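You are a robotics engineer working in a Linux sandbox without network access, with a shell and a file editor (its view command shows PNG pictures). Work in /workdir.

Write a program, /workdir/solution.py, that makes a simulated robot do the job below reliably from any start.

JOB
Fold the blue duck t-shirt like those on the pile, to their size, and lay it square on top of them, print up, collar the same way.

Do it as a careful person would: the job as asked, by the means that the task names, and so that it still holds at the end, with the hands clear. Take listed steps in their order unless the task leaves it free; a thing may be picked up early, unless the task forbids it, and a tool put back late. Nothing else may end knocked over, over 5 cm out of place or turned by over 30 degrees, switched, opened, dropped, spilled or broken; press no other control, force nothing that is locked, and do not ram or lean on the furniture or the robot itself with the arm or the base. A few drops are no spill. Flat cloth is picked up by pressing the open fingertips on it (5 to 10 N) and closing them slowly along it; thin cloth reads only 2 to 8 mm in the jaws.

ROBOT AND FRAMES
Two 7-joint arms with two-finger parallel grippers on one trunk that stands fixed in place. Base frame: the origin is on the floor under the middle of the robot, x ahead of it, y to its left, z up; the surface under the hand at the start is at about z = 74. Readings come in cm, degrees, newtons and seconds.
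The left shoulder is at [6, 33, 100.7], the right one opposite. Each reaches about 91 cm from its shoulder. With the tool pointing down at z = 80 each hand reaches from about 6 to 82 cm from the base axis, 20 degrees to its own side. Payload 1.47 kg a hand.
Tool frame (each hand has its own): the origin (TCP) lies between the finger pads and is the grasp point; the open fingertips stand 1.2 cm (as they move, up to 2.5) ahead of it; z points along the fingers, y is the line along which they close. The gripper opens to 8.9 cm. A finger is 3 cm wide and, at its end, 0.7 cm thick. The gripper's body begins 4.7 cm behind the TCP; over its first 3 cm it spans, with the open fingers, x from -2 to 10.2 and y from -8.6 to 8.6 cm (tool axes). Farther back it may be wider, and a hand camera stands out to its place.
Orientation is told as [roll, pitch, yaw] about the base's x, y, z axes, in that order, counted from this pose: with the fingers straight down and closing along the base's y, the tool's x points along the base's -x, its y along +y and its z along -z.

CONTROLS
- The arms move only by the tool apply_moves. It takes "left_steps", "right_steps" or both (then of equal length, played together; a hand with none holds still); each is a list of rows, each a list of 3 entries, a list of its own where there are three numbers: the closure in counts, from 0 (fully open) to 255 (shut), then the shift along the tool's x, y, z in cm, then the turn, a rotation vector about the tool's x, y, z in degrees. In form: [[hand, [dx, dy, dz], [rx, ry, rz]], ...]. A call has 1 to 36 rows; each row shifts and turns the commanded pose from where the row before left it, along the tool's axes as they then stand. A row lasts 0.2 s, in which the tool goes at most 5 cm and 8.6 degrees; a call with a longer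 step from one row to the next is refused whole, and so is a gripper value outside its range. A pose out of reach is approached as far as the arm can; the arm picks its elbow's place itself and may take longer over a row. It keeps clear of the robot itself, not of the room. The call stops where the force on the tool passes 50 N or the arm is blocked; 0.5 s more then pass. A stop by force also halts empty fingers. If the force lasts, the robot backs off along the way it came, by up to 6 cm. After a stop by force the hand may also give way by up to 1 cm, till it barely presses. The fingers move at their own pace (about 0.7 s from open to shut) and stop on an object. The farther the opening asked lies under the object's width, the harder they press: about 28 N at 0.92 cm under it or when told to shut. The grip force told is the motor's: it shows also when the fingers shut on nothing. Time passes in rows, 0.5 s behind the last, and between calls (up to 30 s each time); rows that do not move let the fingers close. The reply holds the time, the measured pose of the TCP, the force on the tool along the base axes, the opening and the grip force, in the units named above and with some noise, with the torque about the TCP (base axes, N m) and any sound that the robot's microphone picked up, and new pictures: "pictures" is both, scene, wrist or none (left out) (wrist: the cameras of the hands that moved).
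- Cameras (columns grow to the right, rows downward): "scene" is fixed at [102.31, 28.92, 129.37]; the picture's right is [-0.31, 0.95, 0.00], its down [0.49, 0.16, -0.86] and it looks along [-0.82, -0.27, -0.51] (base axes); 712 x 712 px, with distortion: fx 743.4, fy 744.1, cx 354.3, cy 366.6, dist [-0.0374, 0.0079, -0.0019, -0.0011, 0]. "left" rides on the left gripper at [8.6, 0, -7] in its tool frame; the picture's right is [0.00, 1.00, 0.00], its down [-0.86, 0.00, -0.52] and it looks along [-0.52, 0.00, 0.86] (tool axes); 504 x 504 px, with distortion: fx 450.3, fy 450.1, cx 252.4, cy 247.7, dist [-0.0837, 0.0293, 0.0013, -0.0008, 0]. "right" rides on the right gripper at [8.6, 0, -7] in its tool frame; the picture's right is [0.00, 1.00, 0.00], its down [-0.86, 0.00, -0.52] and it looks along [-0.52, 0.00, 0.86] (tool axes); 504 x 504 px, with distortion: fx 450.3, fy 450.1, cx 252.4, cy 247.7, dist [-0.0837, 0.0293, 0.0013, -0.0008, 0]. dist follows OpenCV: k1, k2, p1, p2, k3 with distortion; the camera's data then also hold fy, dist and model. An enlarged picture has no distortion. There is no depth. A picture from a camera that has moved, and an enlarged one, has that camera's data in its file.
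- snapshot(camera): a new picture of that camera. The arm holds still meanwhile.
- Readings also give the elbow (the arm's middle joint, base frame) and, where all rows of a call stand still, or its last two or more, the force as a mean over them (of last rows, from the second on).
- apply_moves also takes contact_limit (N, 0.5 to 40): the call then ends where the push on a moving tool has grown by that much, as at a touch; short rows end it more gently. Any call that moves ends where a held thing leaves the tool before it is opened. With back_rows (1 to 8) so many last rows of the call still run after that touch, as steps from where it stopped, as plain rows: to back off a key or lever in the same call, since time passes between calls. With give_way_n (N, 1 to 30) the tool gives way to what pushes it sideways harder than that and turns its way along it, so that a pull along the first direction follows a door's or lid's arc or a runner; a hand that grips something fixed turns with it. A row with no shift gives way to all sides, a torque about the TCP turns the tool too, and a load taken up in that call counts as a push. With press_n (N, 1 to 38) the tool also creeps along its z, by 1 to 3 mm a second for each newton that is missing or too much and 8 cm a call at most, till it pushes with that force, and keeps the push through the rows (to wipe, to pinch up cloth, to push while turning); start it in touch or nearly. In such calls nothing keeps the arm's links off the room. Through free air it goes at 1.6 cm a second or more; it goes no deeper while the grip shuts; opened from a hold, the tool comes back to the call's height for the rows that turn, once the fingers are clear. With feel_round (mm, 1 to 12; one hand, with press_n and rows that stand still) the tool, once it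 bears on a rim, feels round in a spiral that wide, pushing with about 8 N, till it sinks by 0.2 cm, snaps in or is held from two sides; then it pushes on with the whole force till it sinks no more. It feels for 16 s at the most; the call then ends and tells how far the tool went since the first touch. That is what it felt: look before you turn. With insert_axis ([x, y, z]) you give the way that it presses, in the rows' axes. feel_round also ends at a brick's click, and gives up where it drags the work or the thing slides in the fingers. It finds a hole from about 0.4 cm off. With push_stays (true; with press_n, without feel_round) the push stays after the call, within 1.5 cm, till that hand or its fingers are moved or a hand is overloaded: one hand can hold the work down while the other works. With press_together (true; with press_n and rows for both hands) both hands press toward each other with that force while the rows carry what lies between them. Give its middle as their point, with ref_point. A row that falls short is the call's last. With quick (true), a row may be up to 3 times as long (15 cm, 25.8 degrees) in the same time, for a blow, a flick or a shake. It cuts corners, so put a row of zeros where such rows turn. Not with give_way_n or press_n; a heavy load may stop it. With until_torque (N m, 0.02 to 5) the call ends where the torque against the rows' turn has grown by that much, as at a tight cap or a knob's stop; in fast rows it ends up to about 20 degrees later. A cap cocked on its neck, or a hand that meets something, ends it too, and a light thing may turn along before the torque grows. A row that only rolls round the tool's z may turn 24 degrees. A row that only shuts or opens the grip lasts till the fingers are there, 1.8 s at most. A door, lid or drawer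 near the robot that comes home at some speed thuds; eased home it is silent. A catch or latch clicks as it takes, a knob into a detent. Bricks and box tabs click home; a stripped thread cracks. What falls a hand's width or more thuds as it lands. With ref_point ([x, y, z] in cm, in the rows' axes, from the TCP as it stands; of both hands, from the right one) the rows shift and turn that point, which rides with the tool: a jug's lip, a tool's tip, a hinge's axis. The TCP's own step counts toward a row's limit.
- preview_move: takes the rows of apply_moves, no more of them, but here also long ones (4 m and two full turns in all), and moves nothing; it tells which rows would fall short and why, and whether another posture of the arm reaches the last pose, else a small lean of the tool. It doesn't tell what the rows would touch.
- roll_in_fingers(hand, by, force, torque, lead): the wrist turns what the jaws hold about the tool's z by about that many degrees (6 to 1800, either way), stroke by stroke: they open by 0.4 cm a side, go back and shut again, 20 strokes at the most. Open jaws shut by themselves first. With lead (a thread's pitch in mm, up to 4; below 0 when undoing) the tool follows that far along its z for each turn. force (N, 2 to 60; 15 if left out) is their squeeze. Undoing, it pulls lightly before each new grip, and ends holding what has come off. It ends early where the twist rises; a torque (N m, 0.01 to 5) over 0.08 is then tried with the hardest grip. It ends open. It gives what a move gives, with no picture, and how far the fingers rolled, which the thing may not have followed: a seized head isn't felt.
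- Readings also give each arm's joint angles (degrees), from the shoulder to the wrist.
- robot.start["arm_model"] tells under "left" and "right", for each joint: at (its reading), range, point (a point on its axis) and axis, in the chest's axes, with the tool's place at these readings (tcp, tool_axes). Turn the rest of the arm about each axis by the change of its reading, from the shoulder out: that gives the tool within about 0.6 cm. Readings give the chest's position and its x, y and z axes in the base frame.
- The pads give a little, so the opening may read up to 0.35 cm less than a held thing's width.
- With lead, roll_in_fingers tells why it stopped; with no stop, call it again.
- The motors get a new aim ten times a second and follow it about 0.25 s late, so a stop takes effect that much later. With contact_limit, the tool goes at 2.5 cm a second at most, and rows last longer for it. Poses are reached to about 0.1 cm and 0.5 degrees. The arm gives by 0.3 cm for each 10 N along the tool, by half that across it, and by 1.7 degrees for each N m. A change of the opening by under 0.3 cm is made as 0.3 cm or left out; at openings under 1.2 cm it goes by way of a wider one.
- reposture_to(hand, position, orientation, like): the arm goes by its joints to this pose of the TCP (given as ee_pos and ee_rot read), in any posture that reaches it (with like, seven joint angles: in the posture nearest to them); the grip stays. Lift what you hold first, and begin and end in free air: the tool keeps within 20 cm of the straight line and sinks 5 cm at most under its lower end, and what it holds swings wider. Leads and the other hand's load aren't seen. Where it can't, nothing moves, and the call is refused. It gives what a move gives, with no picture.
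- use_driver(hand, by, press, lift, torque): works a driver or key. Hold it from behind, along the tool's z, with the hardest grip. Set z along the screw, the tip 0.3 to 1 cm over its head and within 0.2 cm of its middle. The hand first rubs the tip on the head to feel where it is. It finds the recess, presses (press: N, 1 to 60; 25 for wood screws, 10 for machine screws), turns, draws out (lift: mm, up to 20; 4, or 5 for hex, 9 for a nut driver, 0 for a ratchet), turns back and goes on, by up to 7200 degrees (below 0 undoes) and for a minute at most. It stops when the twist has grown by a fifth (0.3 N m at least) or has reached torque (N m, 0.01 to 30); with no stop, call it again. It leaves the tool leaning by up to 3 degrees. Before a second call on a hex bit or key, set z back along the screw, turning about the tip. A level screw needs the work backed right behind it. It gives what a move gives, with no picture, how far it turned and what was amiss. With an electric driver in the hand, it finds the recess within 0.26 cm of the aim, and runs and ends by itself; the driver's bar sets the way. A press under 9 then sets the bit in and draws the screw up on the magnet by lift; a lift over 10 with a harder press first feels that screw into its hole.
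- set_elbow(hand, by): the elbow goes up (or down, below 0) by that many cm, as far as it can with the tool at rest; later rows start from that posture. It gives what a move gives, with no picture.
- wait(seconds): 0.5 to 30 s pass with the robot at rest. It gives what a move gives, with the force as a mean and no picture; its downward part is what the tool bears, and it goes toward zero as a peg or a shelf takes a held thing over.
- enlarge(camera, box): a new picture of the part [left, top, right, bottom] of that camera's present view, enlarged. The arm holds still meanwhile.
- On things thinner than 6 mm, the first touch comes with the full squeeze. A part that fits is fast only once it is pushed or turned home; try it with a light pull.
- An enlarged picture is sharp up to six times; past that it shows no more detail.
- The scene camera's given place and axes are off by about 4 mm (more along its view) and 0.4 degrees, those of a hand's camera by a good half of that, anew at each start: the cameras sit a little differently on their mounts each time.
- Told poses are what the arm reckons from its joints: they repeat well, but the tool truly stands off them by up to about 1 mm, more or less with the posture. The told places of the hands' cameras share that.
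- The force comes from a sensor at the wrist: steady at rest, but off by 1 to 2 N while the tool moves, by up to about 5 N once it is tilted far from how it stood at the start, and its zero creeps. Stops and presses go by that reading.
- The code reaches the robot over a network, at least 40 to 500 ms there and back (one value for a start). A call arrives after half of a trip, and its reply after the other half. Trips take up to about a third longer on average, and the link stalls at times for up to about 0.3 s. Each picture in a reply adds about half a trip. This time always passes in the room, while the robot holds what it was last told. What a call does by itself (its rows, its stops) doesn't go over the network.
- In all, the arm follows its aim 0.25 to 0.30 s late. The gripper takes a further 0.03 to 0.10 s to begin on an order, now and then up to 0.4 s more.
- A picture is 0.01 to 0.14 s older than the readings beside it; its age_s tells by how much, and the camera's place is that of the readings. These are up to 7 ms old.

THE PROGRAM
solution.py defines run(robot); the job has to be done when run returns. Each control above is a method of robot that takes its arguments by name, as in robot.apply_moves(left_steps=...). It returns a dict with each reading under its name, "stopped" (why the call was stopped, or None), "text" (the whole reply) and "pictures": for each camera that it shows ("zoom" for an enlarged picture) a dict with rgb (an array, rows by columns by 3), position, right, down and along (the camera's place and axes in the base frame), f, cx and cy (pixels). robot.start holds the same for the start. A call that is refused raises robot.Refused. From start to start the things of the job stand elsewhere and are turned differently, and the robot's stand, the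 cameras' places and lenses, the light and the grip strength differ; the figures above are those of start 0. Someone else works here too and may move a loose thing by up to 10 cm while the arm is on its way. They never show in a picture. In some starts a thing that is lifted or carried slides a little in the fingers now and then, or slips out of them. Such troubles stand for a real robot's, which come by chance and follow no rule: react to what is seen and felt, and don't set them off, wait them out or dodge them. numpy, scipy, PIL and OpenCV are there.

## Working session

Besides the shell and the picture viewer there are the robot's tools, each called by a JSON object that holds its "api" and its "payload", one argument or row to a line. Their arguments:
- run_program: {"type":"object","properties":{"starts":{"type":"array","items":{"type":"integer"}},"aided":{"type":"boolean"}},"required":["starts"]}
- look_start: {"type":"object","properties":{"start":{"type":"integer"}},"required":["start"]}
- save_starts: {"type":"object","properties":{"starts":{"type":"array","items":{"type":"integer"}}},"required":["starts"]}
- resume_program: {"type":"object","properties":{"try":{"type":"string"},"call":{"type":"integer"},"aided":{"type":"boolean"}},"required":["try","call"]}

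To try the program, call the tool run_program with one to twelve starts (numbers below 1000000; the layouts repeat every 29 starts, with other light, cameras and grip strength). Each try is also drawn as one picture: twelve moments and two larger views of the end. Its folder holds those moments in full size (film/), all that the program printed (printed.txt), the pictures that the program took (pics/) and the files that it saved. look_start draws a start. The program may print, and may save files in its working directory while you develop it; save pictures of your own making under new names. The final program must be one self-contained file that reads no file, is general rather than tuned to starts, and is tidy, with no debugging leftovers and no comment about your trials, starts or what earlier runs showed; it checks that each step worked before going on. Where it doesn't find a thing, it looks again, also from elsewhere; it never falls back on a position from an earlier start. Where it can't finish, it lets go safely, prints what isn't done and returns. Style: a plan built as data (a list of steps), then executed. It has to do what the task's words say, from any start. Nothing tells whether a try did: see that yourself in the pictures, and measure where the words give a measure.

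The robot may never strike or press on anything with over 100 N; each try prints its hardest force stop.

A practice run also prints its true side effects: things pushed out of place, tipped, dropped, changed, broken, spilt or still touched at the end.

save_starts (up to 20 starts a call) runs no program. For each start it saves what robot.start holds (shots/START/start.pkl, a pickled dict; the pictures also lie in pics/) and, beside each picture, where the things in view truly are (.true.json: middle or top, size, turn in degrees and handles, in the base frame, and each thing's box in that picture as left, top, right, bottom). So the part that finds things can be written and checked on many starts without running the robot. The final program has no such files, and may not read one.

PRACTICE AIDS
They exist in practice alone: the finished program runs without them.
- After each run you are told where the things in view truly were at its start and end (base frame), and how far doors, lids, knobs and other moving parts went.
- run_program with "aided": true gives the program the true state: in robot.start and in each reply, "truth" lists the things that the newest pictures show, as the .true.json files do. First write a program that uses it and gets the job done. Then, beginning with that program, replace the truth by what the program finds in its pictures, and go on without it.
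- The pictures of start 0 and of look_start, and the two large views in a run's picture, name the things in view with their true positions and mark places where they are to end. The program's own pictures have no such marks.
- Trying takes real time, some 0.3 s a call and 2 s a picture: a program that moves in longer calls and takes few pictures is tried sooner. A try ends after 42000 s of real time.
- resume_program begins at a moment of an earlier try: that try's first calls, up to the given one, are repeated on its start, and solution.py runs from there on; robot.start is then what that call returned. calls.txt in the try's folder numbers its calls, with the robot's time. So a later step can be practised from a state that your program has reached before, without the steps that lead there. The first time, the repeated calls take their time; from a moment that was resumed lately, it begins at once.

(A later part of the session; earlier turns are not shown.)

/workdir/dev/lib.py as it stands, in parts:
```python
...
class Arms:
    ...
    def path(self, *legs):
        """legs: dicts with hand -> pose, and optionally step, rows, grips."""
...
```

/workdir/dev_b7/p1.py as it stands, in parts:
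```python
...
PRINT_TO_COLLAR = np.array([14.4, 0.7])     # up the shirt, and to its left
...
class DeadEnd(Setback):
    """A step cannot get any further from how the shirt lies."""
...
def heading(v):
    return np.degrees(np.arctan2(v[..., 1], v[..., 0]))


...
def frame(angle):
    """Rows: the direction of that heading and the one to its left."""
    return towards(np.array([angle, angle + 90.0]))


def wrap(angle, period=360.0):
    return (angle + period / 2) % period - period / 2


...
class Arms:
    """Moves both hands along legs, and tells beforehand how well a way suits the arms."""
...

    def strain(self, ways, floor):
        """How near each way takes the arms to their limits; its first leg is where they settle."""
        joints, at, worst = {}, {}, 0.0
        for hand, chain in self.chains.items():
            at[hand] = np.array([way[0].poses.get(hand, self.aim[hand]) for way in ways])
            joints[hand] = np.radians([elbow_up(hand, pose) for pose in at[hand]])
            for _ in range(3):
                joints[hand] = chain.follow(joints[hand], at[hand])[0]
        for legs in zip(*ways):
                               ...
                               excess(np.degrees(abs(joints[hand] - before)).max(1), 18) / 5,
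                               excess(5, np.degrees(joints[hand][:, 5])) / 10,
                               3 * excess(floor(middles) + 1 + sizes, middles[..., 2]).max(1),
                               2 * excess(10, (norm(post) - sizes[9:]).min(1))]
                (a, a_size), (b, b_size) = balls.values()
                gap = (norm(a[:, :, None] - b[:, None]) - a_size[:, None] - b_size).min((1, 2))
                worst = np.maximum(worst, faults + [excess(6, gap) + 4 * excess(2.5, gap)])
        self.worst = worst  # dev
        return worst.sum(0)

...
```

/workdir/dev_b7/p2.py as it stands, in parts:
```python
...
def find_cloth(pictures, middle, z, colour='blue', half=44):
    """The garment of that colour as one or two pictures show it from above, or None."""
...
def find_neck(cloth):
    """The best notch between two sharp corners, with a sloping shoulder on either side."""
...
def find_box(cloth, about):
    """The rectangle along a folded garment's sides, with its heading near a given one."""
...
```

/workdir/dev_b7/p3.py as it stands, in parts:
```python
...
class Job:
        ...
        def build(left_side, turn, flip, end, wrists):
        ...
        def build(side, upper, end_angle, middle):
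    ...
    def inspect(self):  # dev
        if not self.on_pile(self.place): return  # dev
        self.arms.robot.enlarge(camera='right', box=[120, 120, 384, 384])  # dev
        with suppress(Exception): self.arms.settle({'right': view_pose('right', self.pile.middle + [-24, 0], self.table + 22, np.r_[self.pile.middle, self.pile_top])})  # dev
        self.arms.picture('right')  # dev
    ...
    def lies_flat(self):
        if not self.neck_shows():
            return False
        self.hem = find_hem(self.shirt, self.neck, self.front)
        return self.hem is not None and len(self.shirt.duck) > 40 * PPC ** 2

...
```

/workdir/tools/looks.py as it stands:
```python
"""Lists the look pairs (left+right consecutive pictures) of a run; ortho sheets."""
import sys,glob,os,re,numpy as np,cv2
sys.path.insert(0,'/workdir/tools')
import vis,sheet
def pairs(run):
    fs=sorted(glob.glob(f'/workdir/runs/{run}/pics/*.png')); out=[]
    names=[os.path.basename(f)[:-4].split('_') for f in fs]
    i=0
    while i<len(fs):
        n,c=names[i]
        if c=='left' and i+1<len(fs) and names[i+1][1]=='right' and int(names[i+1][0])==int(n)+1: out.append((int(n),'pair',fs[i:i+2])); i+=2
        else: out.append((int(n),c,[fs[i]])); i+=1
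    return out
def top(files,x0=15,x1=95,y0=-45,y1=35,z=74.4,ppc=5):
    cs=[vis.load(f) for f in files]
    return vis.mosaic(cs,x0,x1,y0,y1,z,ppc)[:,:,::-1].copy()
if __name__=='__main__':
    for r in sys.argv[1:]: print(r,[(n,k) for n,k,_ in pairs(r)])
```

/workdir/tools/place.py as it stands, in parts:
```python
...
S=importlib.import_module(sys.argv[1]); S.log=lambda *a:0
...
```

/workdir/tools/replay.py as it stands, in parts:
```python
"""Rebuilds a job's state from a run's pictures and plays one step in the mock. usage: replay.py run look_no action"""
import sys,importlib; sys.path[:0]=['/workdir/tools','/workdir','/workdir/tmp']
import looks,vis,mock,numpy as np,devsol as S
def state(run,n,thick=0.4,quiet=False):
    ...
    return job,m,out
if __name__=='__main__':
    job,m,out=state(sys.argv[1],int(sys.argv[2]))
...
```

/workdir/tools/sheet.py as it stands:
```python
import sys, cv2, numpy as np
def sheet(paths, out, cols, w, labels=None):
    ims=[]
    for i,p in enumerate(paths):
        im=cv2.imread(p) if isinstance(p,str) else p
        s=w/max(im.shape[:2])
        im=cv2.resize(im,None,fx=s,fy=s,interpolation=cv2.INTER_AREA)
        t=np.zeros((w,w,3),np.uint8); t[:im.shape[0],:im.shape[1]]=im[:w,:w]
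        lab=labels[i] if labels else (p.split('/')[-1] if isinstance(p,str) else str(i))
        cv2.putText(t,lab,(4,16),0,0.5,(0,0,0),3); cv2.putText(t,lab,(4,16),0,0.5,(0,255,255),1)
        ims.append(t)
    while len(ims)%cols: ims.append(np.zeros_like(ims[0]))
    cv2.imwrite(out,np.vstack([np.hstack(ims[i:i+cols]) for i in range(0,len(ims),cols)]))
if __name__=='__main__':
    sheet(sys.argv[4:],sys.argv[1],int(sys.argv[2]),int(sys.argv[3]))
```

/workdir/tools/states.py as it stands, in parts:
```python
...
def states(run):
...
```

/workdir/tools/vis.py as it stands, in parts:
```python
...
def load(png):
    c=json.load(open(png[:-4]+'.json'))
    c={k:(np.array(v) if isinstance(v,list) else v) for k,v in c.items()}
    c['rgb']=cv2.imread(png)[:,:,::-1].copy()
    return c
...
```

```bash
cd /workdir && cat > tmp/why.py <<'EOF'
"""Which faults speak against the best options of a step. usage: why.py run look action"""
import sys; sys.path[:0]=['/workdir/tools','/workdir','/workdir/tmp']
import replay,numpy as np,devsol as S,inspect,re
src=inspect.getsource(S.Arms.strain); import textwrap
src=textwrap.dedent(src).replace('return worst.sum(0)','return worst').replace('def strain','def faults_of')
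exec(src,S.__dict__)
names=['miss','room','elbow','jump','j5','floor','post']
def run(r,n,action,show=6):
    job,m,out=replay.state(r,n); job.lies_flat()
    def choose(options,build,floor):
        options=sorted(options,key=lambda o:o[0])[:int(1440)]
        ways=[sum(build(*o[1:]),[]) for o in options]
        f=np.concatenate([S.faults_of(job.arms,ways[i:i+120],floor) for i in range(0,len(ways),120)],1)
        tot=f.sum(0)+[o[0] for o in options]
        print(r,n,'front',job.front.round(1),'left',job.left.round(1),'options',len(options),'neck',job.neck.middle.round(1),round(job.neck.heading))
        for i in list(np.argsort(tot)[:show])+[np.argmin(f.sum(0))]:
            o=options[i]
            print('  #%d cost %.1f strain %.1f'%(i,o[0],f[:,i].sum()),[np.round(x,1).tolist() for x in o[1:]],
              {('L' if k<7 else 'R' if k<14 else '')+(names+names+['gap'])[k]:round(float(v),1) for k,v in enumerate(f[:,i]) if v>1})
        i=np.argmin(tot)
        if '-v' in sys.argv:
            for l in ways[i]: print('     ',' '.join(f'{h[0]} {np.round(p,0).tolist()}' for h,p in l.poses.items()))
        raise S.DeadEnd('x')
    job.arms.choose=choose
    try: getattr(job,action)()
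    except S.DeadEnd: pass
if __name__=='__main__':
    for n in sys.argv[2].split(','): run(sys.argv[1],int(n),sys.argv[3],3)
EOF
python tmp/why.py 028_start419 111,256,277,323,344 spread; python tmp/why.py 028_start408 146 spread
```

```text
028_start419 111 front 43.1 left 32.5 options 576 neck [79.1 12.5] 68
  #58 cost 21.6 strain 344.6 [1, -4.9, 0, [67.1, 18.0], [0, 0]] {'Rmiss': 311.4, 'Rjump': 2.4, 'Rj5': 1.8, 'gap': 29.0}
  #60 cost 21.9 strain 344.6 [1, -4.9, 0, [71.1, 10.0], [0, 0]] {'Rmiss': 311.4, 'Rjump': 2.4, 'Rj5': 1.8, 'gap': 29.0}
  #67 cost 22.4 strain 344.6 [1, -4.9, 0, [71.1, 6.0], [0, 0]] {'Rmiss': 311.4, 'Rjump': 2.4, 'Rj5': 1.8, 'gap': 29.0}
  #114 cost 24.4 strain 344.6 [1, -19.9, 0, [67.1, 14.0], [0, 0]] {'Rmiss': 311.4, 'Rjump': 2.4, 'Rj5': 1.8, 'gap': 29.0}
028_start419 256 front 43.1 left 32.5 options 576 neck [ 66.2 -18.3] -43
  #1 cost 7.0 strain 17.4 [1, -17.7, 180, [55.1, 22.0], [0, 0]] {'Lmiss': 12.1, 'Lelbow': 4.9}
  #3 cost 7.2 strain 17.5 [1, -17.7, 180, [55.1, 18.0], [0, 0]] {'Lmiss': 12.1, 'Lelbow': 4.9}
  #25 cost 8.7 strain 17.7 [1, -2.7, 180, [51.1, 18.0], [0, 0]] {'Lmiss': 12.1, 'Lelbow': 4.9}
  #1 cost 7.0 strain 17.4 [1, -17.7, 180, [55.1, 22.0], [0, 0]] {'Lmiss': 12.1, 'Lelbow': 4.9}
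028_start419 277 front 43.1 left 32.5 options 576 neck [ 65.8 -19.1] -45
  #10 cost 16.6 strain 1332.9 [1, 106.4, 0, [75.1, 6.0], [1, 0]] {'Lmiss': 1251.5, 'Lroom': 7.0, 'Lelbow': 11.7, 'Ljump': 7.0, 'Lfloor': 53.6, 'Rjump': 1.2}
  #66 cost 21.8 strain 1329.3 [1, 106.4, 0, [75.1, 2.0], [0, 0]] {'Lmiss': 1249.3, 'Lroom': 7.0, 'Lelbow': 11.7, 'Ljump': 7.9, 'Lfloor': 50.6, 'gap': 2.6}
  #40 cost 19.9 strain 1342.4 [1, 91.4, 0, [79.1, 6.0], [1, 0]] {'Lmiss': 1245.2, 'Lroom': 7.0, 'Lelbow': 11.7, 'Ljump': 7.0, 'Lfloor': 55.3, 'Rmiss': 5.8, 'Relbow': 4.1, 'gap': 5.0}
  #66 cost 21.8 strain 1329.3 [1, 106.4, 0, [75.1, 2.0], [0, 0]] {'Lmiss': 1249.3, 'Lroom': 7.0, 'Lelbow': 11.7, 'Ljump': 7.9, 'Lfloor': 50.6, 'gap': 2.6}
028_start419 323 front 43.1 left 32.5 options 576 neck [ 64.3 -19.4] -44
  #1 cost 7.0 strain 38.6 [1, -15.0, 180, [55.1, 22.0], [0, 0]] {'Lmiss': 32.2, 'Lelbow': 4.8, 'Ljump': 1.6}
  #3 cost 7.2 strain 38.6 [1, -15.0, 180, [55.1, 18.0], [0, 0]] {'Lmiss': 32.2, 'Lelbow': 4.8, 'Ljump': 1.6}
  #25 cost 8.7 strain 38.8 [1, 0.0, 180, [51.1, 18.0], [0, 0]] {'Lmiss': 32.2, 'Lelbow': 4.8, 'Ljump': 1.6}
  #1 cost 7.0 strain 38.6 [1, -15.0, 180, [55.1, 22.0], [0, 0]] {'Lmiss': 32.2, 'Lelbow': 4.8, 'Ljump': 1.6}
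028_start419 344 front 43.1 left 32.5 options 576 neck [ 66.1 -18.8] -46
  #109 cost 23.7 strain 907.6 [1, 89.4, 0, [67.1, 14.0], [0, 0]] {'Lmiss': 830.4, 'Lroom': 7.0, 'Lelbow': 11.7, 'Ljump': 7.9, 'Lfloor': 48.7, 'gap': 1.9}
  #232 cost 29.2 strain 904.4 [1, -0.6, 0, [67.1, -10.0], [0, 0]] {'Lmiss': 826.7, 'Lroom': 7.0, 'Lelbow': 11.7, 'Ljump': 7.9, 'Lfloor': 49.2, 'gap': 1.9}
  #248 cost 29.6 strain 904.1 [1, 74.4, 0, [71.1, 10.0], [0, 0]] {'Lmiss': 827.5, 'Lroom': 7.0, 'Lelbow': 11.7, 'Ljump': 7.9, 'Lfloor': 48.2, 'gap': 1.9}
  #248 cost 29.6 strain 904.1 [1, 74.4, 0, [71.1, 10.0], [0, 0]] {'Lmiss': 827.5, 'Lroom': 7.0, 'Lelbow': 11.7, 'Ljump': 7.9, 'Lfloor': 48.2, 'gap': 1.9}
028_start408 146 front 43.3 left 32.3 options 576 neck [66.7  8.9] 48
  #310 cost 31.3 strain 1094.3 [1, -63.0, 0, [79.3, 5.8], [0, 0]] {'Rmiss': 1000.9, 'Rroom': 7.0, 'Relbow': 11.7, 'Rjump': 7.1, 'Rfloor': 62.3, 'gap': 5.3}
  #343 cost 32.3 strain 1094.6 [1, -63.0, 0, [79.3, 5.8], [0, 1]] {'Rmiss': 1005.8, 'Rroom': 7.0, 'Relbow': 11.7, 'Rjump': 6.9, 'Rfloor': 62.3}
  #7 cost 16.0 strain 1115.0 [1, 12.0, 0, [75.3, 17.8], [0, 0]] {'Rmiss': 1023.4, 'Rroom': 7.0, 'Relbow': 11.7, 'Rjump': 7.3, 'Rfloor': 65.5}
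  #310 cost 31.3 strain 1094.3 [1, -63.0, 0, [79.3, 5.8], [0, 0]] {'Rmiss': 1000.9, 'Rroom': 7.0, 'Relbow': 11.7, 'Rjump': 7.1, 'Rfloor': 62.3, 'gap': 5.3}
```

```bash
cd /workdir && ls runs/028_start426/pics | grep png | awk -F_ '$1>=180 && $1<=240' | tr '\n' ' '; sed -n '160,180p' runs/028_start426/calls.txt | tr '\n' ';'; ls runs/028_start426/film; python - <<'EOF'
import sys; sys.path[:0]=['/workdir/tools']
import sheet,cv2,glob,os
fs=[f for f in sorted(glob.glob('/workdir/runs/028_start426/pics/*.png')) if 182<=int(os.path.basename(f)[:3])<=233]
ims=[cv2.resize(cv2.imread(f)[...,::-1],(260,260)) for f in fs]
sheet.sheet(ims,'/workdir/tmp/a.png',5,260,[os.path.basename(f) for f in fs])
EOF
```

```text
182_left.png 183_right.png 186_right.png 188_right.png 190_right.png 200_right.png 204_right.png 208_right.png 213_left.png 213_right.png 219_left.png 220_right.png 225_left.png 225_right.png 231_left.png 232_right.png 238_left.png 238_right.png 160 367.8 s apply_moves;161 368.6 s reposture_to;162 370.2 s reposture_to;163 371.5 s apply_moves;164 371.6 s snapshot;165 372.7 s reposture_to;166 373.9 s reposture_to;167 374.8 s apply_moves;168 374.8 s snapshot;169 375.9 s reposture_to;170 377.3 s reposture_to;171 378.1 s apply_moves;172 378.2 s snapshot;173 379.4 s reposture_to;174 380.8 s reposture_to;175 384.9 s apply_moves;176 390.4 s apply_moves;177 393.0 s apply_moves;178 396.1 s apply_moves;179 398.0 s reposture_to;180 400.0 s reposture_to;00_0s.png
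01_39s.png
02_80s.png
03_125s.png
04_182s.png
05_261s.png
06_330s.png
07_463s.png
08_649s.png
09_807s.png
10_949s.png
11_1111s.png
```

View /workdir/tmp/a.png

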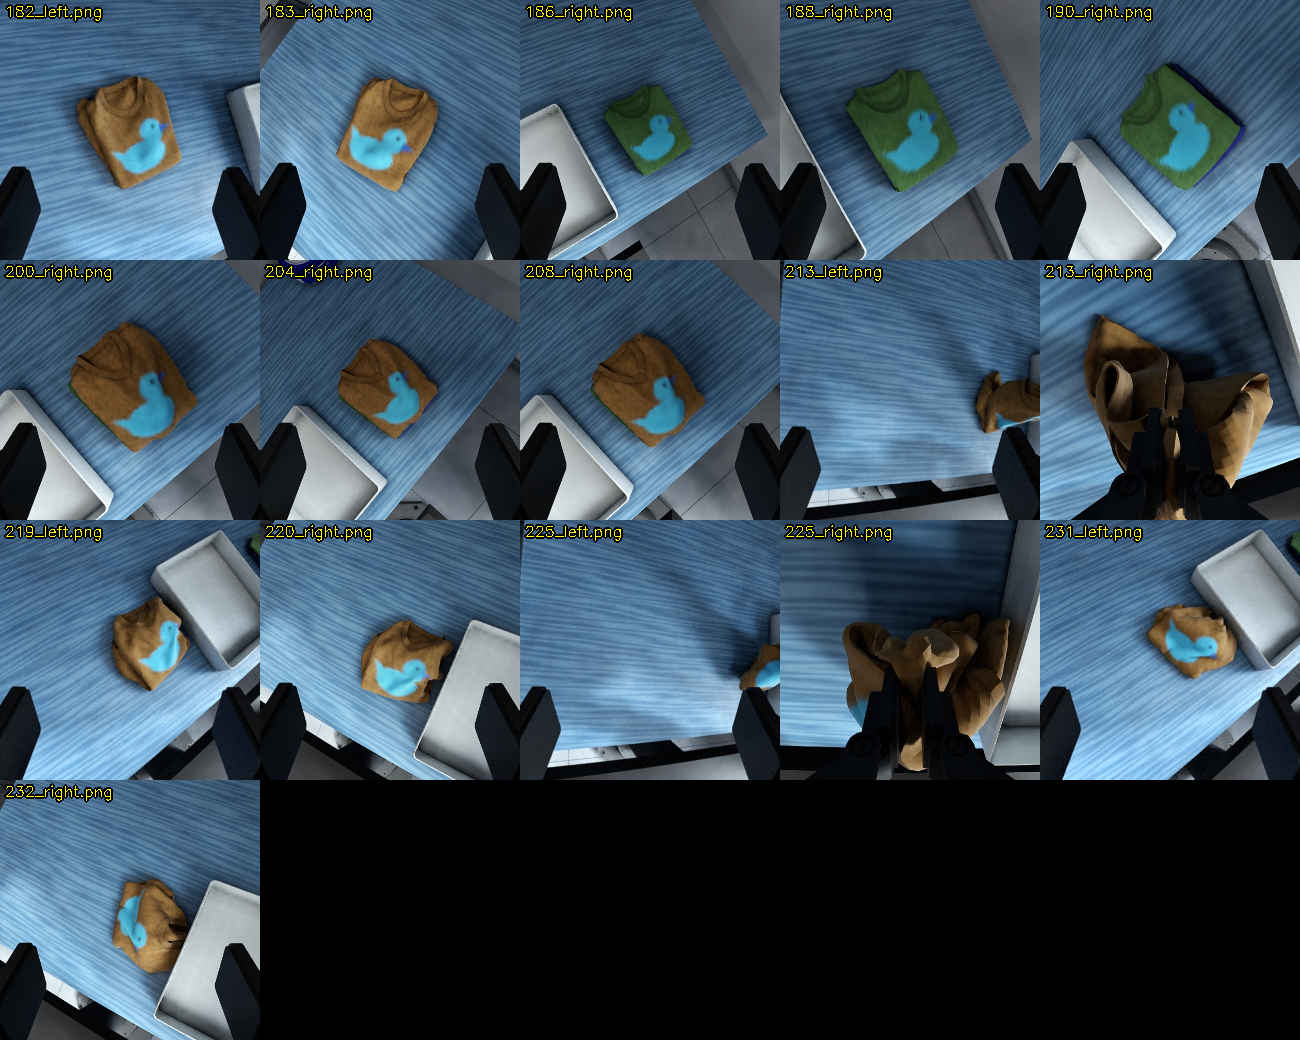

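```bash
cd /workdir && python tools/replay.py 028_start426 299 spread | cut -c1-200; python tmp/why.py 028_start426 145,299,330,362,393,424 spread; python - <<'EOF'
import sys; sys.path[:0]=['/workdir/tools','/workdir']
import looks,sheet,vis,numpy as np,solution as S
ims=[];labs=[]
for n,k,f in looks.pairs('028_start426'):
    if n in (159,309,342,373,404,434):
        ims.append(looks.top(f,15,75,-15,45,ppc=7)); labs.append(str(n))
sheet.sheet(ims,'/workdir/tmp/a.png',3,420,labs)
EOF
```

```text
23.125994360344315 47.54196349065005
neck 0.1 [57.6, 21.8] 42.3
flat 58.5 skew 16.2 sides [[-7.8, -6.6, -5.1, -3.1], [7.6, 6.2, 4.9, 3.6]] 8 ends [-24.2, -27.3, -35.0, -44.4, -35.8, -26.7, -17.9] 7
shoulders [48.5, 27.7] [62.3, 12.0] (np.float64(63.88497192029726), np.float64(6.0)) (np.float64(17.236667249623167), np.float64(6.0)) span 19.2 sure False print False
choose spread 576 120 cost 4.1 strain 2.6 {1: 2.4} 1 -86.5 180 [43.1, 25.0] (1, 0)
take l [48.0, 31.6, 96.5, 333.9, 0.0, 0.0] r [52.0, -1.4, 96.5, -72.8, 0.0, 0.0] d=33.2
take l [48.0, 26.6, 81.4, 333.9, 0.0, 0.0] r [61.4, 11.1, 81.6, -72.8, -4.1, 13.4] d=19.9
take l [48.0, 26.6, 77.4, 333.9, 0.0, 0.0] r [61.4, 11.1, 77.6, -72.8, -4.1, 13.4] d=19.9
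take l [48.0, 26.6, 76.4, 333.9, 0.0, 0.0] r [61.4, 11.1, 76.6, -72.8, -4.1, 13.4] d=19.9
take l [47.9, 26.4, 76.6, 333.9, 0.0, 0.0] r [61.1, 11.0, 76.8, -72.8, -4.1, 13.4] d=19.7
take l [47.7, 26.1, 76.5, 333.9, 0.0, 0.0] r [60.8, 10.9, 76.7, -72.8, -4.1, 13.4] d=19.5
take l [47.6, 25.9, 76.7, 333.9, 0.0, 0.0] r [60.6, 10.8, 76.9, -72.8, -4.1, 13.4] d=19.3
take l [47.5, 25.6, 76.5, 333.9, 0.0, 0.0] r [60.3, 10.8, 76.7, -72.8, -4.1, 13.4] d=19.1
take l [47.4, 25.4, 76.6, 333.9, 0.0, 0.0] r [60.0, 10.7, 76.8, -72.8, -4.1, 13.4] d=18.8
lift l [47.0, 26.1, 89.8, 311.5, 10.6, -12.0] r [60.4, 10.6, 89.8, -48.5, -5.9, 15.8] d=19.2
lift l [51.7, 24.0, 107.2, 298.5, 7.6, -14.1] r [61.1, 5.6, 107.1, -61.5, 2.1, 21.0] d=19.2
lift l [60.2, 19.4, 114.9, 276.9, 1.9, -15.9] r [62.2, -1.3, 114.7, -83.1, 8.5, 21.9] d=19.2
lift l [69.6, 12.2, 114.7, 250.9, 15.6, -22.2] r [63.6, -7.5, 114.8, -109.1, 8.9, 16.8] d=19.2
lift l [78.3, 3.3, 114.2, 225.0, 34.8, -30.7] r [65.6, -11.9, 114.9, -135.0, 11.3, 11.3] d=19.2
lay l [57.7, 25.0, 85.3, 225.0, -0.7, -21.9] r [43.2, 10.5, 85.3, -135.0, 21.9, 0.7] d=19.2
lay l [49.6, 33.0, 77.6, 225.0, 6.4, -29.0] r [35.2, 18.5, 77.6, -135.0, 29.0, -6.4] d=19.2
lay l [49.4, 33.2, 77.7, 225.0, 6.4, -29.0] r [34.9, 18.7, 77.7, -135.0, 29.0, -6.4] d=19.2
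lay l [48.8, 33.9, 77.9, 225.0, 6.4, -29.0] r [34.3, 19.4, 77.9, -135.0, 29.0, -6.4] d=19.2
lay l [46.5, 36.2, 77.9, 225.0, 6.4, -29.0] r [32.0, 21.7, 77.9, -135.0, 29.0, -6.4] d=19.2
lay l [45.8, 36.9, 85.6, 225.0, 6.4, -29.0] r [31.3, 22.4, 85.6, -135.0, 29.0, -6.4] d=19.2
lay l [45.8, 41.9, 96.4, 225.0, 0.0, 0.0] r [26.3, 6.5, 96.4, -135.0, 0.0, 0.0] d=40.4
  settle t=8.6 real=4  L [48.0 31.6 96.5] Fz0 o=8.9 j[  2  -9   0 127   0  62 156] R [42.6 -6.2 124.0] Fz0 o=8.9 j[ 36 -31  -4 120  12  50  -8]
  settle t=11.1 real=4  L [48.0 31.6 96.5] Fz0 o=8.9 j[  2  -9   0 127   0  62 156] R [52.0 -1.4 96.5] Fz0 o=8.9 j[ 34  17   0  96   0  67 -73]
   t=14.6 real=4  L [47.4 25.4 76.6] Fz0 o=0.4 j[  7  13   4 139  -2  28 166] R [60.0 10.7 76.8] Fz0 o=0.4 j[ 32  56   6  68  11  53 -79]
   t=18.3 real=4  L [78.3 3.3 114.2] Fz0 o=0.4 j[11 35 14 60 12 42 58] R [65.6 -11.9 114.9] Fz0 o=0.4 j[ 20  24  -5  60  10  82 -30]
pull 0.0 -0.0
   t=23.6 real=4  L [45.8 41.9 96.5] Fz0 o=3.0 j[-31 -12  17 130   4  62  29] R [26.3 6.5 96.5] Fz0 o=3.0 j[ 58  -5   5 122   0  62  18]
028_start426 145 front 23.1 left 47.5 options 576 neck [57.7 -5. ] -41
  #1 cost 2.5 strain 2.1 [1, -3.4, 180, [43.1, 29.0], [0, 0]] {'gap': 2.1}
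  #5 cost 3.1 strain 1.7 [1, -3.4, 180, [43.1, 25.0], [0, 0]] {'gap': 1.7}
  #16 cost 3.9 strain 1.7 [1, -3.4, 180, [39.1, 21.0], [0, 0]] {'gap': 1.7}
  #74 cost 5.8 strain 1.7 [1, -18.4, 180, [51.1, 25.0], [0, 0]] {'gap': 1.7}
028_start426 299 front 23.1 left 47.5 options 576 neck [57.6 21.8] 42
  #23 cost 4.1 strain 2.6 [1, -86.5, 180, [43.1, 25.0], [1, 0]] {'Lroom': 2.4}
  #45 cost 5.0 strain 2.4 [1, -101.5, 180, [47.1, 25.0], [1, 0]] {'Lroom': 2.4}
  #53 cost 5.1 strain 2.4 [1, -86.5, 180, [43.1, 21.0], [1, 0]] {'Lroom': 2.4}
  #289 cost 13.3 strain 0.0 [1, 18.5, 180, [35.1, -3.0], [0, 1]] {}
028_start426 330 front 23.1 left 47.5 options 576 neck [57.3 -4.6] -41
  #1 cost 2.5 strain 2.1 [1, -4.3, 180, [43.1, 29.0], [0, 0]] {'gap': 2.1}
  #5 cost 3.1 strain 1.7 [1, -4.3, 180, [43.1, 25.0], [0, 0]] {'gap': 1.7}
  #16 cost 3.9 strain 1.7 [1, -4.3, 180, [39.1, 21.0], [0, 0]] {'gap': 1.7}
  #24 cost 4.1 strain 1.7 [1, -4.3, 180, [43.1, 21.0], [0, 0]] {'gap': 1.7}
028_start426 362 front 23.1 left 47.5 options 576 neck [55.6 -4.3] -41
  #1 cost 2.5 strain 2.1 [1, -3.6, 180, [43.1, 29.0], [0, 0]] {'gap': 2.1}
  #5 cost 3.1 strain 2.0 [1, -3.6, 180, [43.1, 25.0], [0, 0]] {'gap': 2.0}
  #16 cost 3.9 strain 2.0 [1, -3.6, 180, [39.1, 21.0], [0, 0]] {'gap': 2.0}
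  #5 cost 3.1 strain 2.0 [1, -3.6, 180, [43.1, 25.0], [0, 0]] {'gap': 2.0}
028_start426 393 front 23.1 left 47.5 options 576 neck [56.3 -4. ] -44
  #1 cost 2.5 strain 2.1 [1, -0.9, 180, [43.1, 29.0], [0, 0]] {'gap': 2.1}
  #5 cost 3.1 strain 1.6 [1, -0.9, 180, [43.1, 25.0], [0, 0]] {'gap': 1.6}
  #16 cost 3.9 strain 1.6 [1, -0.9, 180, [39.1, 21.0], [0, 0]] {'gap': 1.6}
  #24 cost 4.1 strain 1.6 [1, -0.9, 180, [43.1, 21.0], [0, 0]] {'gap': 1.6}
028_start426 424 front 23.1 left 47.5 options 576 neck [55.4 -3.2] -40
  #5 cost 3.1 strain 1.3 [1, -4.2, 180, [43.1, 25.0], [0, 0]] {'gap': 1.3}
  #1 cost 2.5 strain 2.1 [1, -4.2, 180, [43.1, 29.0], [0, 0]] {'gap': 2.1}
  #16 cost 3.9 strain 1.3 [1, -4.2, 180, [39.1, 21.0], [0, 0]] {'gap': 1.3}
  #114 cost 7.1 strain 1.3 [1, 10.8, 180, [43.1, 29.0], [0, 0]] {'gap': 1.3}
```

View /workdir/tmp/a.png

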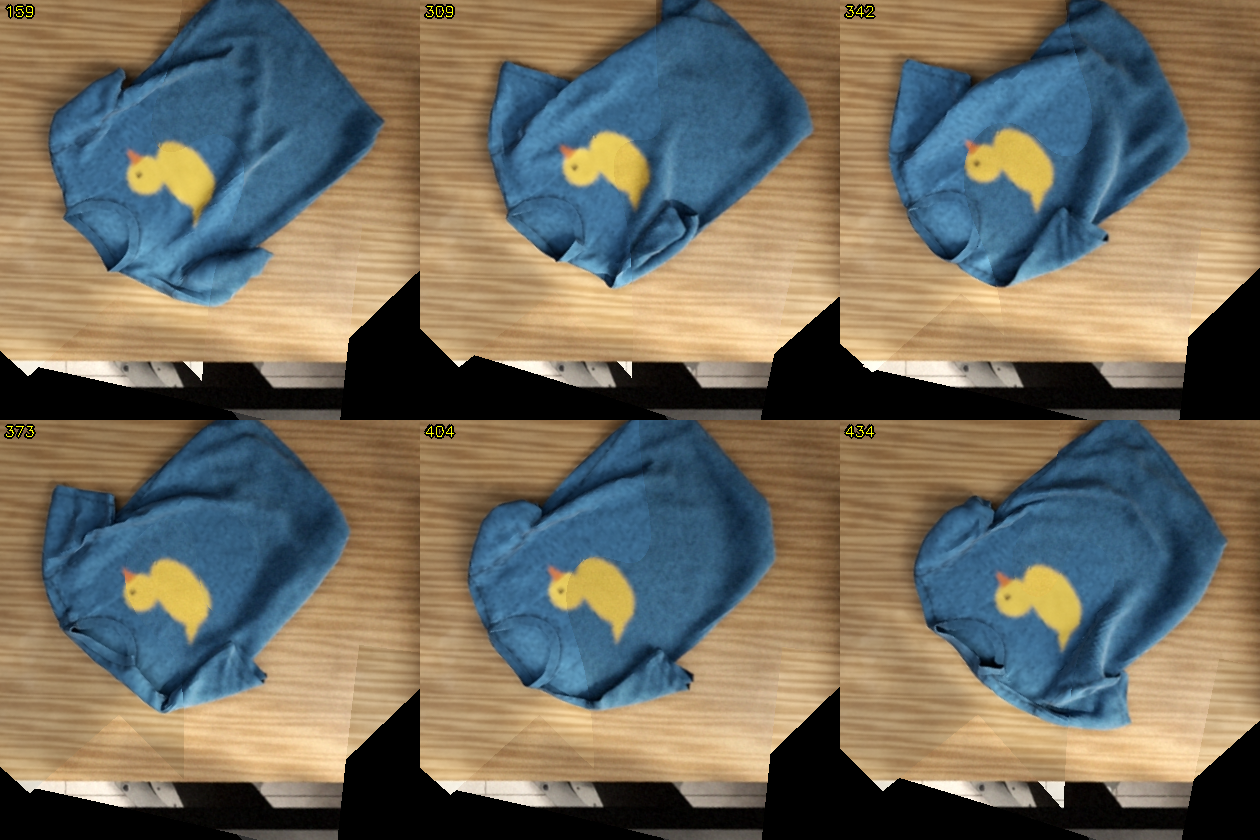

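```bash
cd /workdir && ls runs | sed 's/_start.*//' | sort | uniq -c | tr '\n' ' '; python tmp/why.py 028_start411 144,156,168,179,190 fold_sides; cat > tmp/lost.py <<'EOF'
import sys,os,pickle; sys.path[:0]=['/workdir/tools','/workdir']
import looks,vis,numpy as np,solution as S
from multiprocessing import Pool
def one(r):
    out=[]
    try: P=looks.pairs(r)
    except Exception as e: return out
    for n,k,f in P:
        if k!='pair' or n<45: continue
        c=S.find_cloth([vis.load(x) for x in f],np.array([55.,0]),74.5)
        if c: out.append((r,n,f,c,S.find_neck(c)))
    return out
if __name__=='__main__':
    runs=[r for r in sorted(os.listdir('runs')) if r[:3]>='016']
    with Pool(4) as p: A=sum(p.map(one,runs),[])
    pickle.dump(A,open('tmp/states.pkl','wb'))
    print(len(A))
EOF
timeout 560 python tmp/lost.py
```

```text
      1 004      12 005       1 006      12 007       1 008       1 009       6 010       1 011       1 012       1 013       1 014       1 015       1 016       6 017      12 018      12 019      12 020      12 022      12 023       1 024       1 025       1 026      12 027      12 028 028_start411 144 front 38.7 left 16.7 options 36 neck [ 41.8 -24.3] -149
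352Traceback (most recent call last):
  File "/workdir/tmp/why.py", line 28, in <module>
    for n in sys.argv[2].split(','): run(sys.argv[1],int(n),sys.argv[3],3)
                                     ~~~^^^^^^^^^^^^^^^^^^^^^^^^^^^^^^^^^^
  File "/workdir/tmp/why.py", line 25, in run
    try: getattr(job,action)()
         ~~~~~~~~~~~~~~~~~~~^^
  File "/workdir/tmp/devsol.py", line 1201, in fold_sides
    choice = self.arms.choose(options, build, self.floor)
  File "/workdir/tmp/why.py", line 18, in choose
    print('  #%d cost %.1f strain %.1f'%(i,o[0],f[:,i].sum()),[np.round(x,1).tolist() for x in o[1:]],
                                                               ~~~~~~~~^^^^^
    return _wrapfunc(a, 'round', decimals=decimals, out=out)
    return _wrapit(obj, method, *args, **kwds)
    result = getattr(arr, method)(*args, **kwds)
numpy._core._exceptions._UFuncNoLoopError: ufunc 'multiply' did not contain a loop with signature matching types (dtype('<U5'), dtype('float64')) -> None
```

```bash
cd /workdir && sed -i 's/\[np.round(x,1).tolist() for x in o\[1:\]\]/[x if isinstance(x,str) else np.round(x,1).tolist() for x in o[1:]]/' tmp/why.py && python tmp/why.py 028_start411 144,156,168,179,190 fold_sides; python - <<'EOF'
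import sys,pickle; sys.path[:0]=['/workdir/tools','/workdir']
import looks,sheet,numpy as np,solution as S
A=pickle.load(open('/workdir/tmp/states.pkl','rb'))
from collections import Counter
print(Counter(a[0][:3] for a in A))
ims=[];labs=[];last=None
for r,n,f,c,neck in A:
    shows=neck.misfit < np.select([c.area > a for a in (1150,740,600)],(20,11,3))
    if not shows and len(c.duck)/64>55 and c.area>760:
        if last and last[0]==r and n-last[1]<8: continue
        last=(r,n)
        ims.append(looks.top(f,10,100,-45,45,ppc=2.9)); labs.append(f'{r[:3]} {r[9:]}:{n} a{c.area:.0f} d{len(c.duck)/64:.0f} m{neck.misfit:.0f}')
print(len(ims)); sheet.sheet(ims,'/workdir/tmp/a.png',5,261,labs)
EOF
```

```text
028_start411 144 front 38.7 left 16.7 options 36 neck [ 41.8 -24.3] -149
  #0 cost 22.3 strain 511.8 [1, 'right', -39, [61.7, -7.5]] {'Lmiss': 461.2, 'Lelbow': 6.4, 'Ljump': 3.7, 'gap': 40.5}
  #1 cost 22.7 strain 511.8 [1, 'right', -39, [58.7, -7.5]] {'Lmiss': 461.2, 'Lelbow': 6.4, 'Ljump': 3.7, 'gap': 40.5}
  #2 cost 22.9 strain 511.8 [1, 'right', -39, [61.7, -10.5]] {'Lmiss': 461.2, 'Lelbow': 6.4, 'Ljump': 3.7, 'gap': 40.5}
  #0 cost 22.3 strain 511.8 [1, 'right', -39, [61.7, -7.5]] {'Lmiss': 461.2, 'Lelbow': 6.4, 'Ljump': 3.7, 'gap': 40.5}
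028_start411 156 front 38.7 left 16.7 options 36 neck [ 40.9 -20.4] -145
  #29 cost 25.7 strain 1563.3 [1, 'right', -25, [55.7, -4.5]] {'Lmiss': 1438.1, 'Lroom': 7.0, 'Lelbow': 11.7, 'Ljump': 7.9, 'Lfloor': 64.4, 'gap': 34.3}
  #32 cost 26.1 strain 1570.9 [1, 'right', -25, [55.7, -7.5]] {'Lmiss': 1446.9, 'Lroom': 7.0, 'Lelbow': 11.7, 'Ljump': 7.9, 'Lfloor': 64.4, 'gap': 33.0}
  #9 cost 22.9 strain 1576.3 [1, 'right', -39, [52.7, -10.5]] {'Lmiss': 1452.3, 'Lroom': 7.0, 'Lelbow': 11.7, 'Ljump': 7.9, 'Lfloor': 64.4, 'gap': 33.0}
  #29 cost 25.7 strain 1563.3 [1, 'right', -25, [55.7, -4.5]] {'Lmiss': 1438.1, 'Lroom': 7.0, 'Lelbow': 11.7, 'Ljump': 7.9, 'Lfloor': 64.4, 'gap': 34.3}
028_start411 168 front 38.7 left 16.7 options 36 neck [ 41.6 -20.6] -148
  #25 cost 25.6 strain 1619.3 [1, 'right', -25, [58.7, -1.5]] {'Lmiss': 1520.3, 'Lroom': 7.0, 'Lelbow': 11.7, 'Ljump': 7.9, 'Lfloor': 69.3, 'gap': 3.2}
  #32 cost 26.4 strain 1620.0 [1, 'right', -25, [55.7, -7.5]] {'Lmiss': 1521.0, 'Lroom': 7.0, 'Lelbow': 11.7, 'Ljump': 7.9, 'Lfloor': 69.3, 'gap': 3.2}
  #30 cost 26.1 strain 1622.7 [1, 'right', -25, [61.7, -10.5]] {'Lmiss': 1523.7, 'Lroom': 7.0, 'Lelbow': 11.7, 'Ljump': 7.9, 'Lfloor': 69.3, 'gap': 3.2}
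  #25 cost 25.6 strain 1619.3 [1, 'right', -25, [58.7, -1.5]] {'Lmiss': 1520.3, 'Lroom': 7.0, 'Lelbow': 11.7, 'Ljump': 7.9, 'Lfloor': 69.3, 'gap': 3.2}
028_start411 179 front 38.7 left 16.7 options 36 neck [ 41.2 -20.5] -148
  #1 cost 22.4 strain 1628.5 [1, 'right', -39, [58.7, -7.5]] {'Lmiss': 1512.4, 'Lroom': 7.0, 'Lelbow': 11.7, 'Ljump': 7.9, 'Lfloor': 69.1, 'gap': 20.5}
  #9 cost 23.8 strain 1628.5 [1, 'right', -39, [52.7, -10.5]] {'Lmiss': 1512.4, 'Lroom': 7.0, 'Lelbow': 11.7, 'Ljump': 7.9, 'Lfloor': 69.1, 'gap': 20.5}
  #11 cost 23.9 strain 1628.5 [1, 'right', -32, [58.7, -4.5]] {'Lmiss': 1512.4, 'Lroom': 7.0, 'Lelbow': 11.7, 'Ljump': 7.9, 'Lfloor': 69.1, 'gap': 20.5}
  #1 cost 22.4 strain 1628.5 [1, 'right', -39, [58.7, -7.5]] {'Lmiss': 1512.4, 'Lroom': 7.0, 'Lelbow': 11.7, 'Ljump': 7.9, 'Lfloor': 69.1, 'gap': 20.5}
028_start411 190 front 38.7 left 16.7 options 72 neck [ 42.1 -20.4] -149
  #6 cost 19.8 strain 0.0 [-1, 'right', -39, [61.7, -7.5]] {}
  #2 cost 19.0 strain 1.3 [-1, 'right', -39, [61.7, -10.5]] {'Rroom': 1.3}
  #0 cost 18.2 strain 3.1 [-1, 'right', -39, [61.7, -13.5]] {'Rroom': 3.1}
  #6 cost 19.8 strain 0.0 [-1, 'right', -39, [61.7, -7.5]] {}
Counter({'028': 164, '023': 97, '027': 90, '024': 1})
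8
```

View /workdir/tmp/a.png

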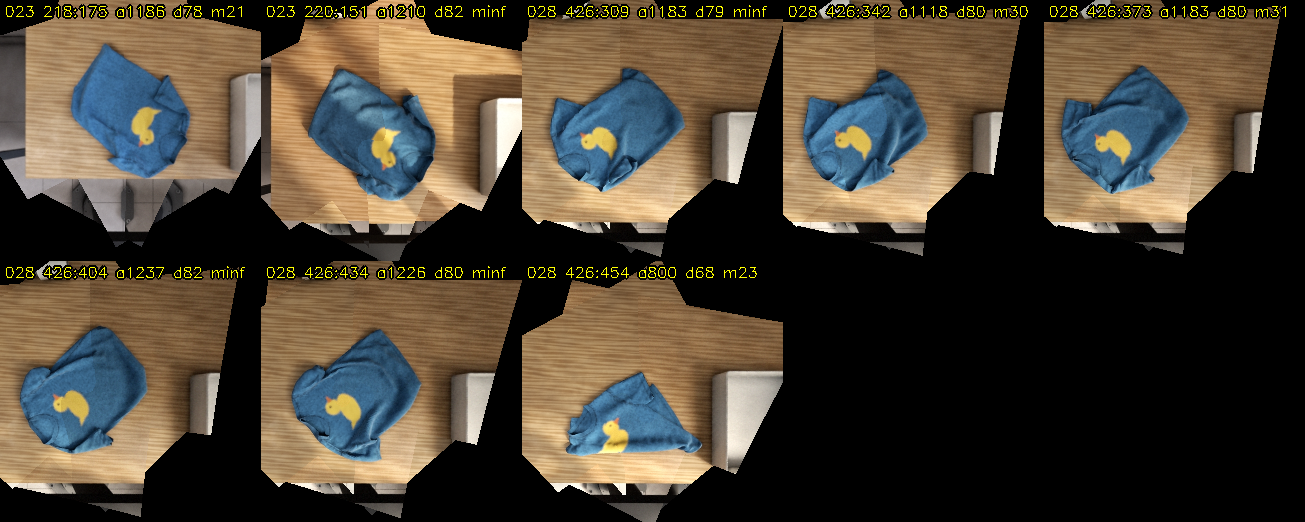

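```bash
cd /workdir && cat > tmp/byprint.py <<'EOF'
import sys,pickle; sys.path[:0]=['/workdir/tools','/workdir']
import looks,vis,sheet,cv2,numpy as np,solution as S
from scipy.spatial import KDTree
A=pickle.load(open('/workdir/tmp/states.pkl','rb'))
import glob
pats={}
def pattern(r):
    if r not in pats:
        f=sorted(glob.glob(f'/workdir/runs/{r}/pics/*_right.png'))
        f=[x for x in f if int(x.split('/')[-1][:3]) in (10,12)]
        pics=[vis.load(x) for x in f]
        c=pics[0]; near=c['position'][:2]+c['along'][:2]*(78-c['position'][2])/c['along'][2]
        top=S.find_cloth(pics,near,78,'green'); box=S.find_box(top,S.heading(top.middle-top.duck.mean(0)))
        pats[r]=(top.duck-top.duck.mean(0))[::20]@S.frame(box.heading).T
    return pats[r]
E=[];ims=[];labs=[]
for r,n,f,c,neck in A:
    if len(c.duck)/64<60 or c.area<1080 or r[:3]=='024': continue
    m=c.duck.mean(0); tree=KDTree(c.duck-m); P=pattern(r)
    a=min(range(0,360,3),key=lambda a: tree.query(P@S.frame(a))[0].mean())
    mid=m+S.PRINT_TO_COLLAR@S.frame(a)
    if neck.misfit<3: E.append([S.wrap(a-neck.heading),*(S.frame(neck.heading)@(mid-neck.middle))])
    elif neck.misfit>10:
        im=looks.top(f,10,100,-45,45,ppc=4).copy()
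        for s in (-1,0,1):
            p=mid+s*5.25*S.frame(a)[1]; cv2.circle(im,(int((45-p[1])*4),int((100-p[0])*4)),3,(255,0,0),-1)
        ims.append(im); labs.append(f'{r[9:]}:{n}')
E=np.array(E); print(len(E),E.mean(0).round(2),E.std(0).round(2),abs(E).max(0).round(1))
sheet.sheet(ims,'/workdir/tmp/a.png',4,360,labs)
EOF
python tmp/byprint.py; cat tools/place.py; grep -n "log(\|# dev\|DEV" dev/p3.py | head -40; cat tools/final.py; ls tools tmp/*.py
```

```text
44 [-1.3   0.28  0.38] [2.3  0.62 0.6 ] [6.2 2.1 2.2]
"""How often a planned lay-down can be folded. usage: place.py module"""
import sys,pickle,importlib; sys.path[:0]=['/workdir/tools','/workdir','/workdir/tmp']
import mock,numpy as np
from multiprocessing import Pool
S=importlib.import_module(sys.argv[1]); S.log=lambda *a:0
R=pickle.load(open('/workdir/tmp/spreads.pkl','rb'))
flat=S.Cloth(*[r for r in R if r['run'].endswith('215')][0]['after'])
j=S.Job.__new__(S.Job); j.shirt=flat; j.front=0; j.lies_flat(); N0,H0=j.neck.middle,S.heading(j.neck.middle-j.hem.mean(0))
def nominal(neck,h,up):
    f=lambda p:(p-N0)@S.frame(H0).T@S.frame(h)+neck
    return S.Cloth(f(flat.outline),f(flat.middle),flat.area,f(flat.duck) if up else np.zeros((0,2)),True)
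I=[r for r in R if r['shirt'][2]<1080 and r['a']<260 and (r['run'][9:],r['a']) not in (('301',100),('308',89),('212',115))]
def one(arg):
    k,(F,L)=arg; r=I[k]; rng=np.random.default_rng(k*100+F+L)
    job=S.Job(mock.Mock(0,render=False)); job.front,job.left=F,L; job.tray=np.array([max(min(F+21,57),F+16),max(L-85,-60),-90.])
    d=np.array([max(F+2,36)-max(r['F']+2,36),np.clip(-5,job.right+30,L-24)-np.clip(-5,r['tray'][1]+42.5,r['L']-24)]); c=S.Cloth(*r['shirt'])
    job.shirt=c._replace(outline=c.outline+d,middle=c.middle+d,duck=c.duck+d)
    got={}; ch=job.arms.choose
    def choose(o,b,f): got['c']=ch(o,b,f); return got['c']
    job.arms.choose=choose; job.perform=lambda *a:0
    def land(up):
        e=got['e']; off=4.5+3.5*np.clip((e[0]-60)/12,0,1)
        return nominal(e+np.array([off+rng.normal()*1.0,rng.normal()*1.8])@S.frame(got['h']),got['h']+rng.normal()*4,up)
    tag=f"F{F} L{L} {r['run'][9:]}:{r['a']}"
    for n in range(2):
        job.neck_shows(); sure=n>0 or len(job.shirt.duck)>96 and job.neck.misfit<2
        try: job.spread()
        except S.Setback: return tag,F,'spread%d'%n,0
        got['e'],got['h']=got['c'][3],job.heading; tag+=f" > {S.wrap(job.heading):.0f} {got['e'].round()}"
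        if sure: break
        job.shirt=land(k%3==0)
        if k%3==0: break
    ok=0
    for _ in range(3):
        job.shirt=land(True)
        if not job.lies_flat(): tag+=' notflat'; continue
        try: job.fold_sides(); ok+=1
        except S.Setback: pass
    return tag,F,'fold',ok
if __name__=='__main__':
    T=eval(sys.argv[2]); 
    with Pool(2) as p: O=p.map(one,[(k,t) for t in T for k in range(len(I))],1)
    for o in O:
        if o[3]<3: print(o)
    for F in sorted({t[0] for t in T}): print(F,'%.2f'%(np.mean([o[3] for o in O if o[1]==F])/3))
177:            log('look', self.place, 'area', round(self.shirt.area), 'duck', len(self.shirt.duck) // PPC ** 2, self.shirt.whole)  # dev
201:        log('edges', self.front, self.left)  # dev
222:        log('pile', float(z), *self.pile[:4], round(self.pile.bulge, 2), round(self.pile.fill, 2))  # dev
232:        log('follow', shift)  # dev
307:            log('grab', hand, spot.point, float(spot.yaw))  # dev
351:            log('tip', hand, tip, inward)  # dev
374:                log('span', float(span))  # dev
427:        log('shoulders', left, right, edges[1][1:], edges[-1][1:], 'span', float(span), 'sure', sure, 'print', print_shows)  # dev
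489:        self.arms.picture('scene')  # dev
608:    def inspect(self):  # dev
609:        if not self.on_pile(self.place): return  # dev
610:        self.arms.robot.enlarge(camera='right', box=[120, 120, 384, 384])  # dev
611:        with suppress(Exception): self.arms.settle({'right': view_pose('right', self.pile.middle + [-24, 0], self.table + 22, np.r_[self.pile.middle, self.pile_top])})  # dev
612:        self.arms.picture('right')  # dev
617:        log('neck', *self.neck[:3])  # dev
632:        log('box', *box[:4], 'bulge', float(box.bulge), 'fill', round(box.fill, 2), 'duck', frame(box.heading) @ (self.shirt.duck.mean(0) - box.middle) if len(self.shirt.duck) else None)  # dev
654:        log('stacked', frame(self.pile.heading) @ (self.box.middle - self.pile.middle), float(wrap(self.box.heading - self.pile.heading)), misses)  # dev
709:    log('STEP', step.name, 't', job.arms.reply['time'], 'real', round(time.time() - T0))  # dev
714:        log('SETBACK', why)  # dev
718:        log('SETBACK', why)  # dev
726:        if index == 6: job.inspect()  # dev
746:        if time.time() - T0 > {2: 9500, 3: 11500, 4: 12000, 5: 12500, 6: 13000}.get(index, 1e9): break  # dev
"""Builds solution.py without the development lines."""
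src=''.join(open(f'/workdir/dev/p{i}.py').read() for i in (1,2,3))
lines=[l for l in src.split('\n') if not l.endswith('# dev')]
open('/workdir/solution.py','w').write('\n'.join(lines))
for i,l in enumerate(lines,1):
    if len(l)>100: print(i,len(l),l)
print(len(lines),'lines')
tmp/all.py
tmp/byprint.py
tmp/c1.py
tmp/c2.py
tmp/cn.py
tmp/d1.py
tmp/d4.py
tmp/d5.py
tmp/d6.py
tmp/d7.py
tmp/d8.py
tmp/dbg.py
tmp/devsol.py
tmp/e.py
tmp/e1.py
tmp/e_fin.py
tmp/e_fin2.py
tmp/e_t.py
tmp/e_u.py
tmp/e_v.py
tmp/ed1.py
tmp/ed2.py
tmp/ed3.py
tmp/fail.py
tmp/fit.py
tmp/fp.py
tmp/g1.py
tmp/g2.py
tmp/h1.py
tmp/h2.py
tmp/h3.py
tmp/hz.py
tmp/k2.py
tmp/l1.py
tmp/lk.py
tmp/lost.py
tmp/m1.py
tmp/n1.py
tmp/o1.py
tmp/oldsol.py
tmp/ov.py
tmp/per.py
tmp/reach.py
tmp/sp.py
tmp/t1.py
tmp/t2.py
tmp/t3.py
tmp/v1.py
tmp/v2.py
tmp/v3.py
tmp/v4.py
tmp/v5.py
tmp/why.py

tools:
base.py
calib.py
dry.py
ed.py
final.py
flow.py
kin.py
looks.py
mock.py
place.py
replay.py
seq.py
sheet.py
stacks.py
states.py
verify.py
vis.py
widths.py
```

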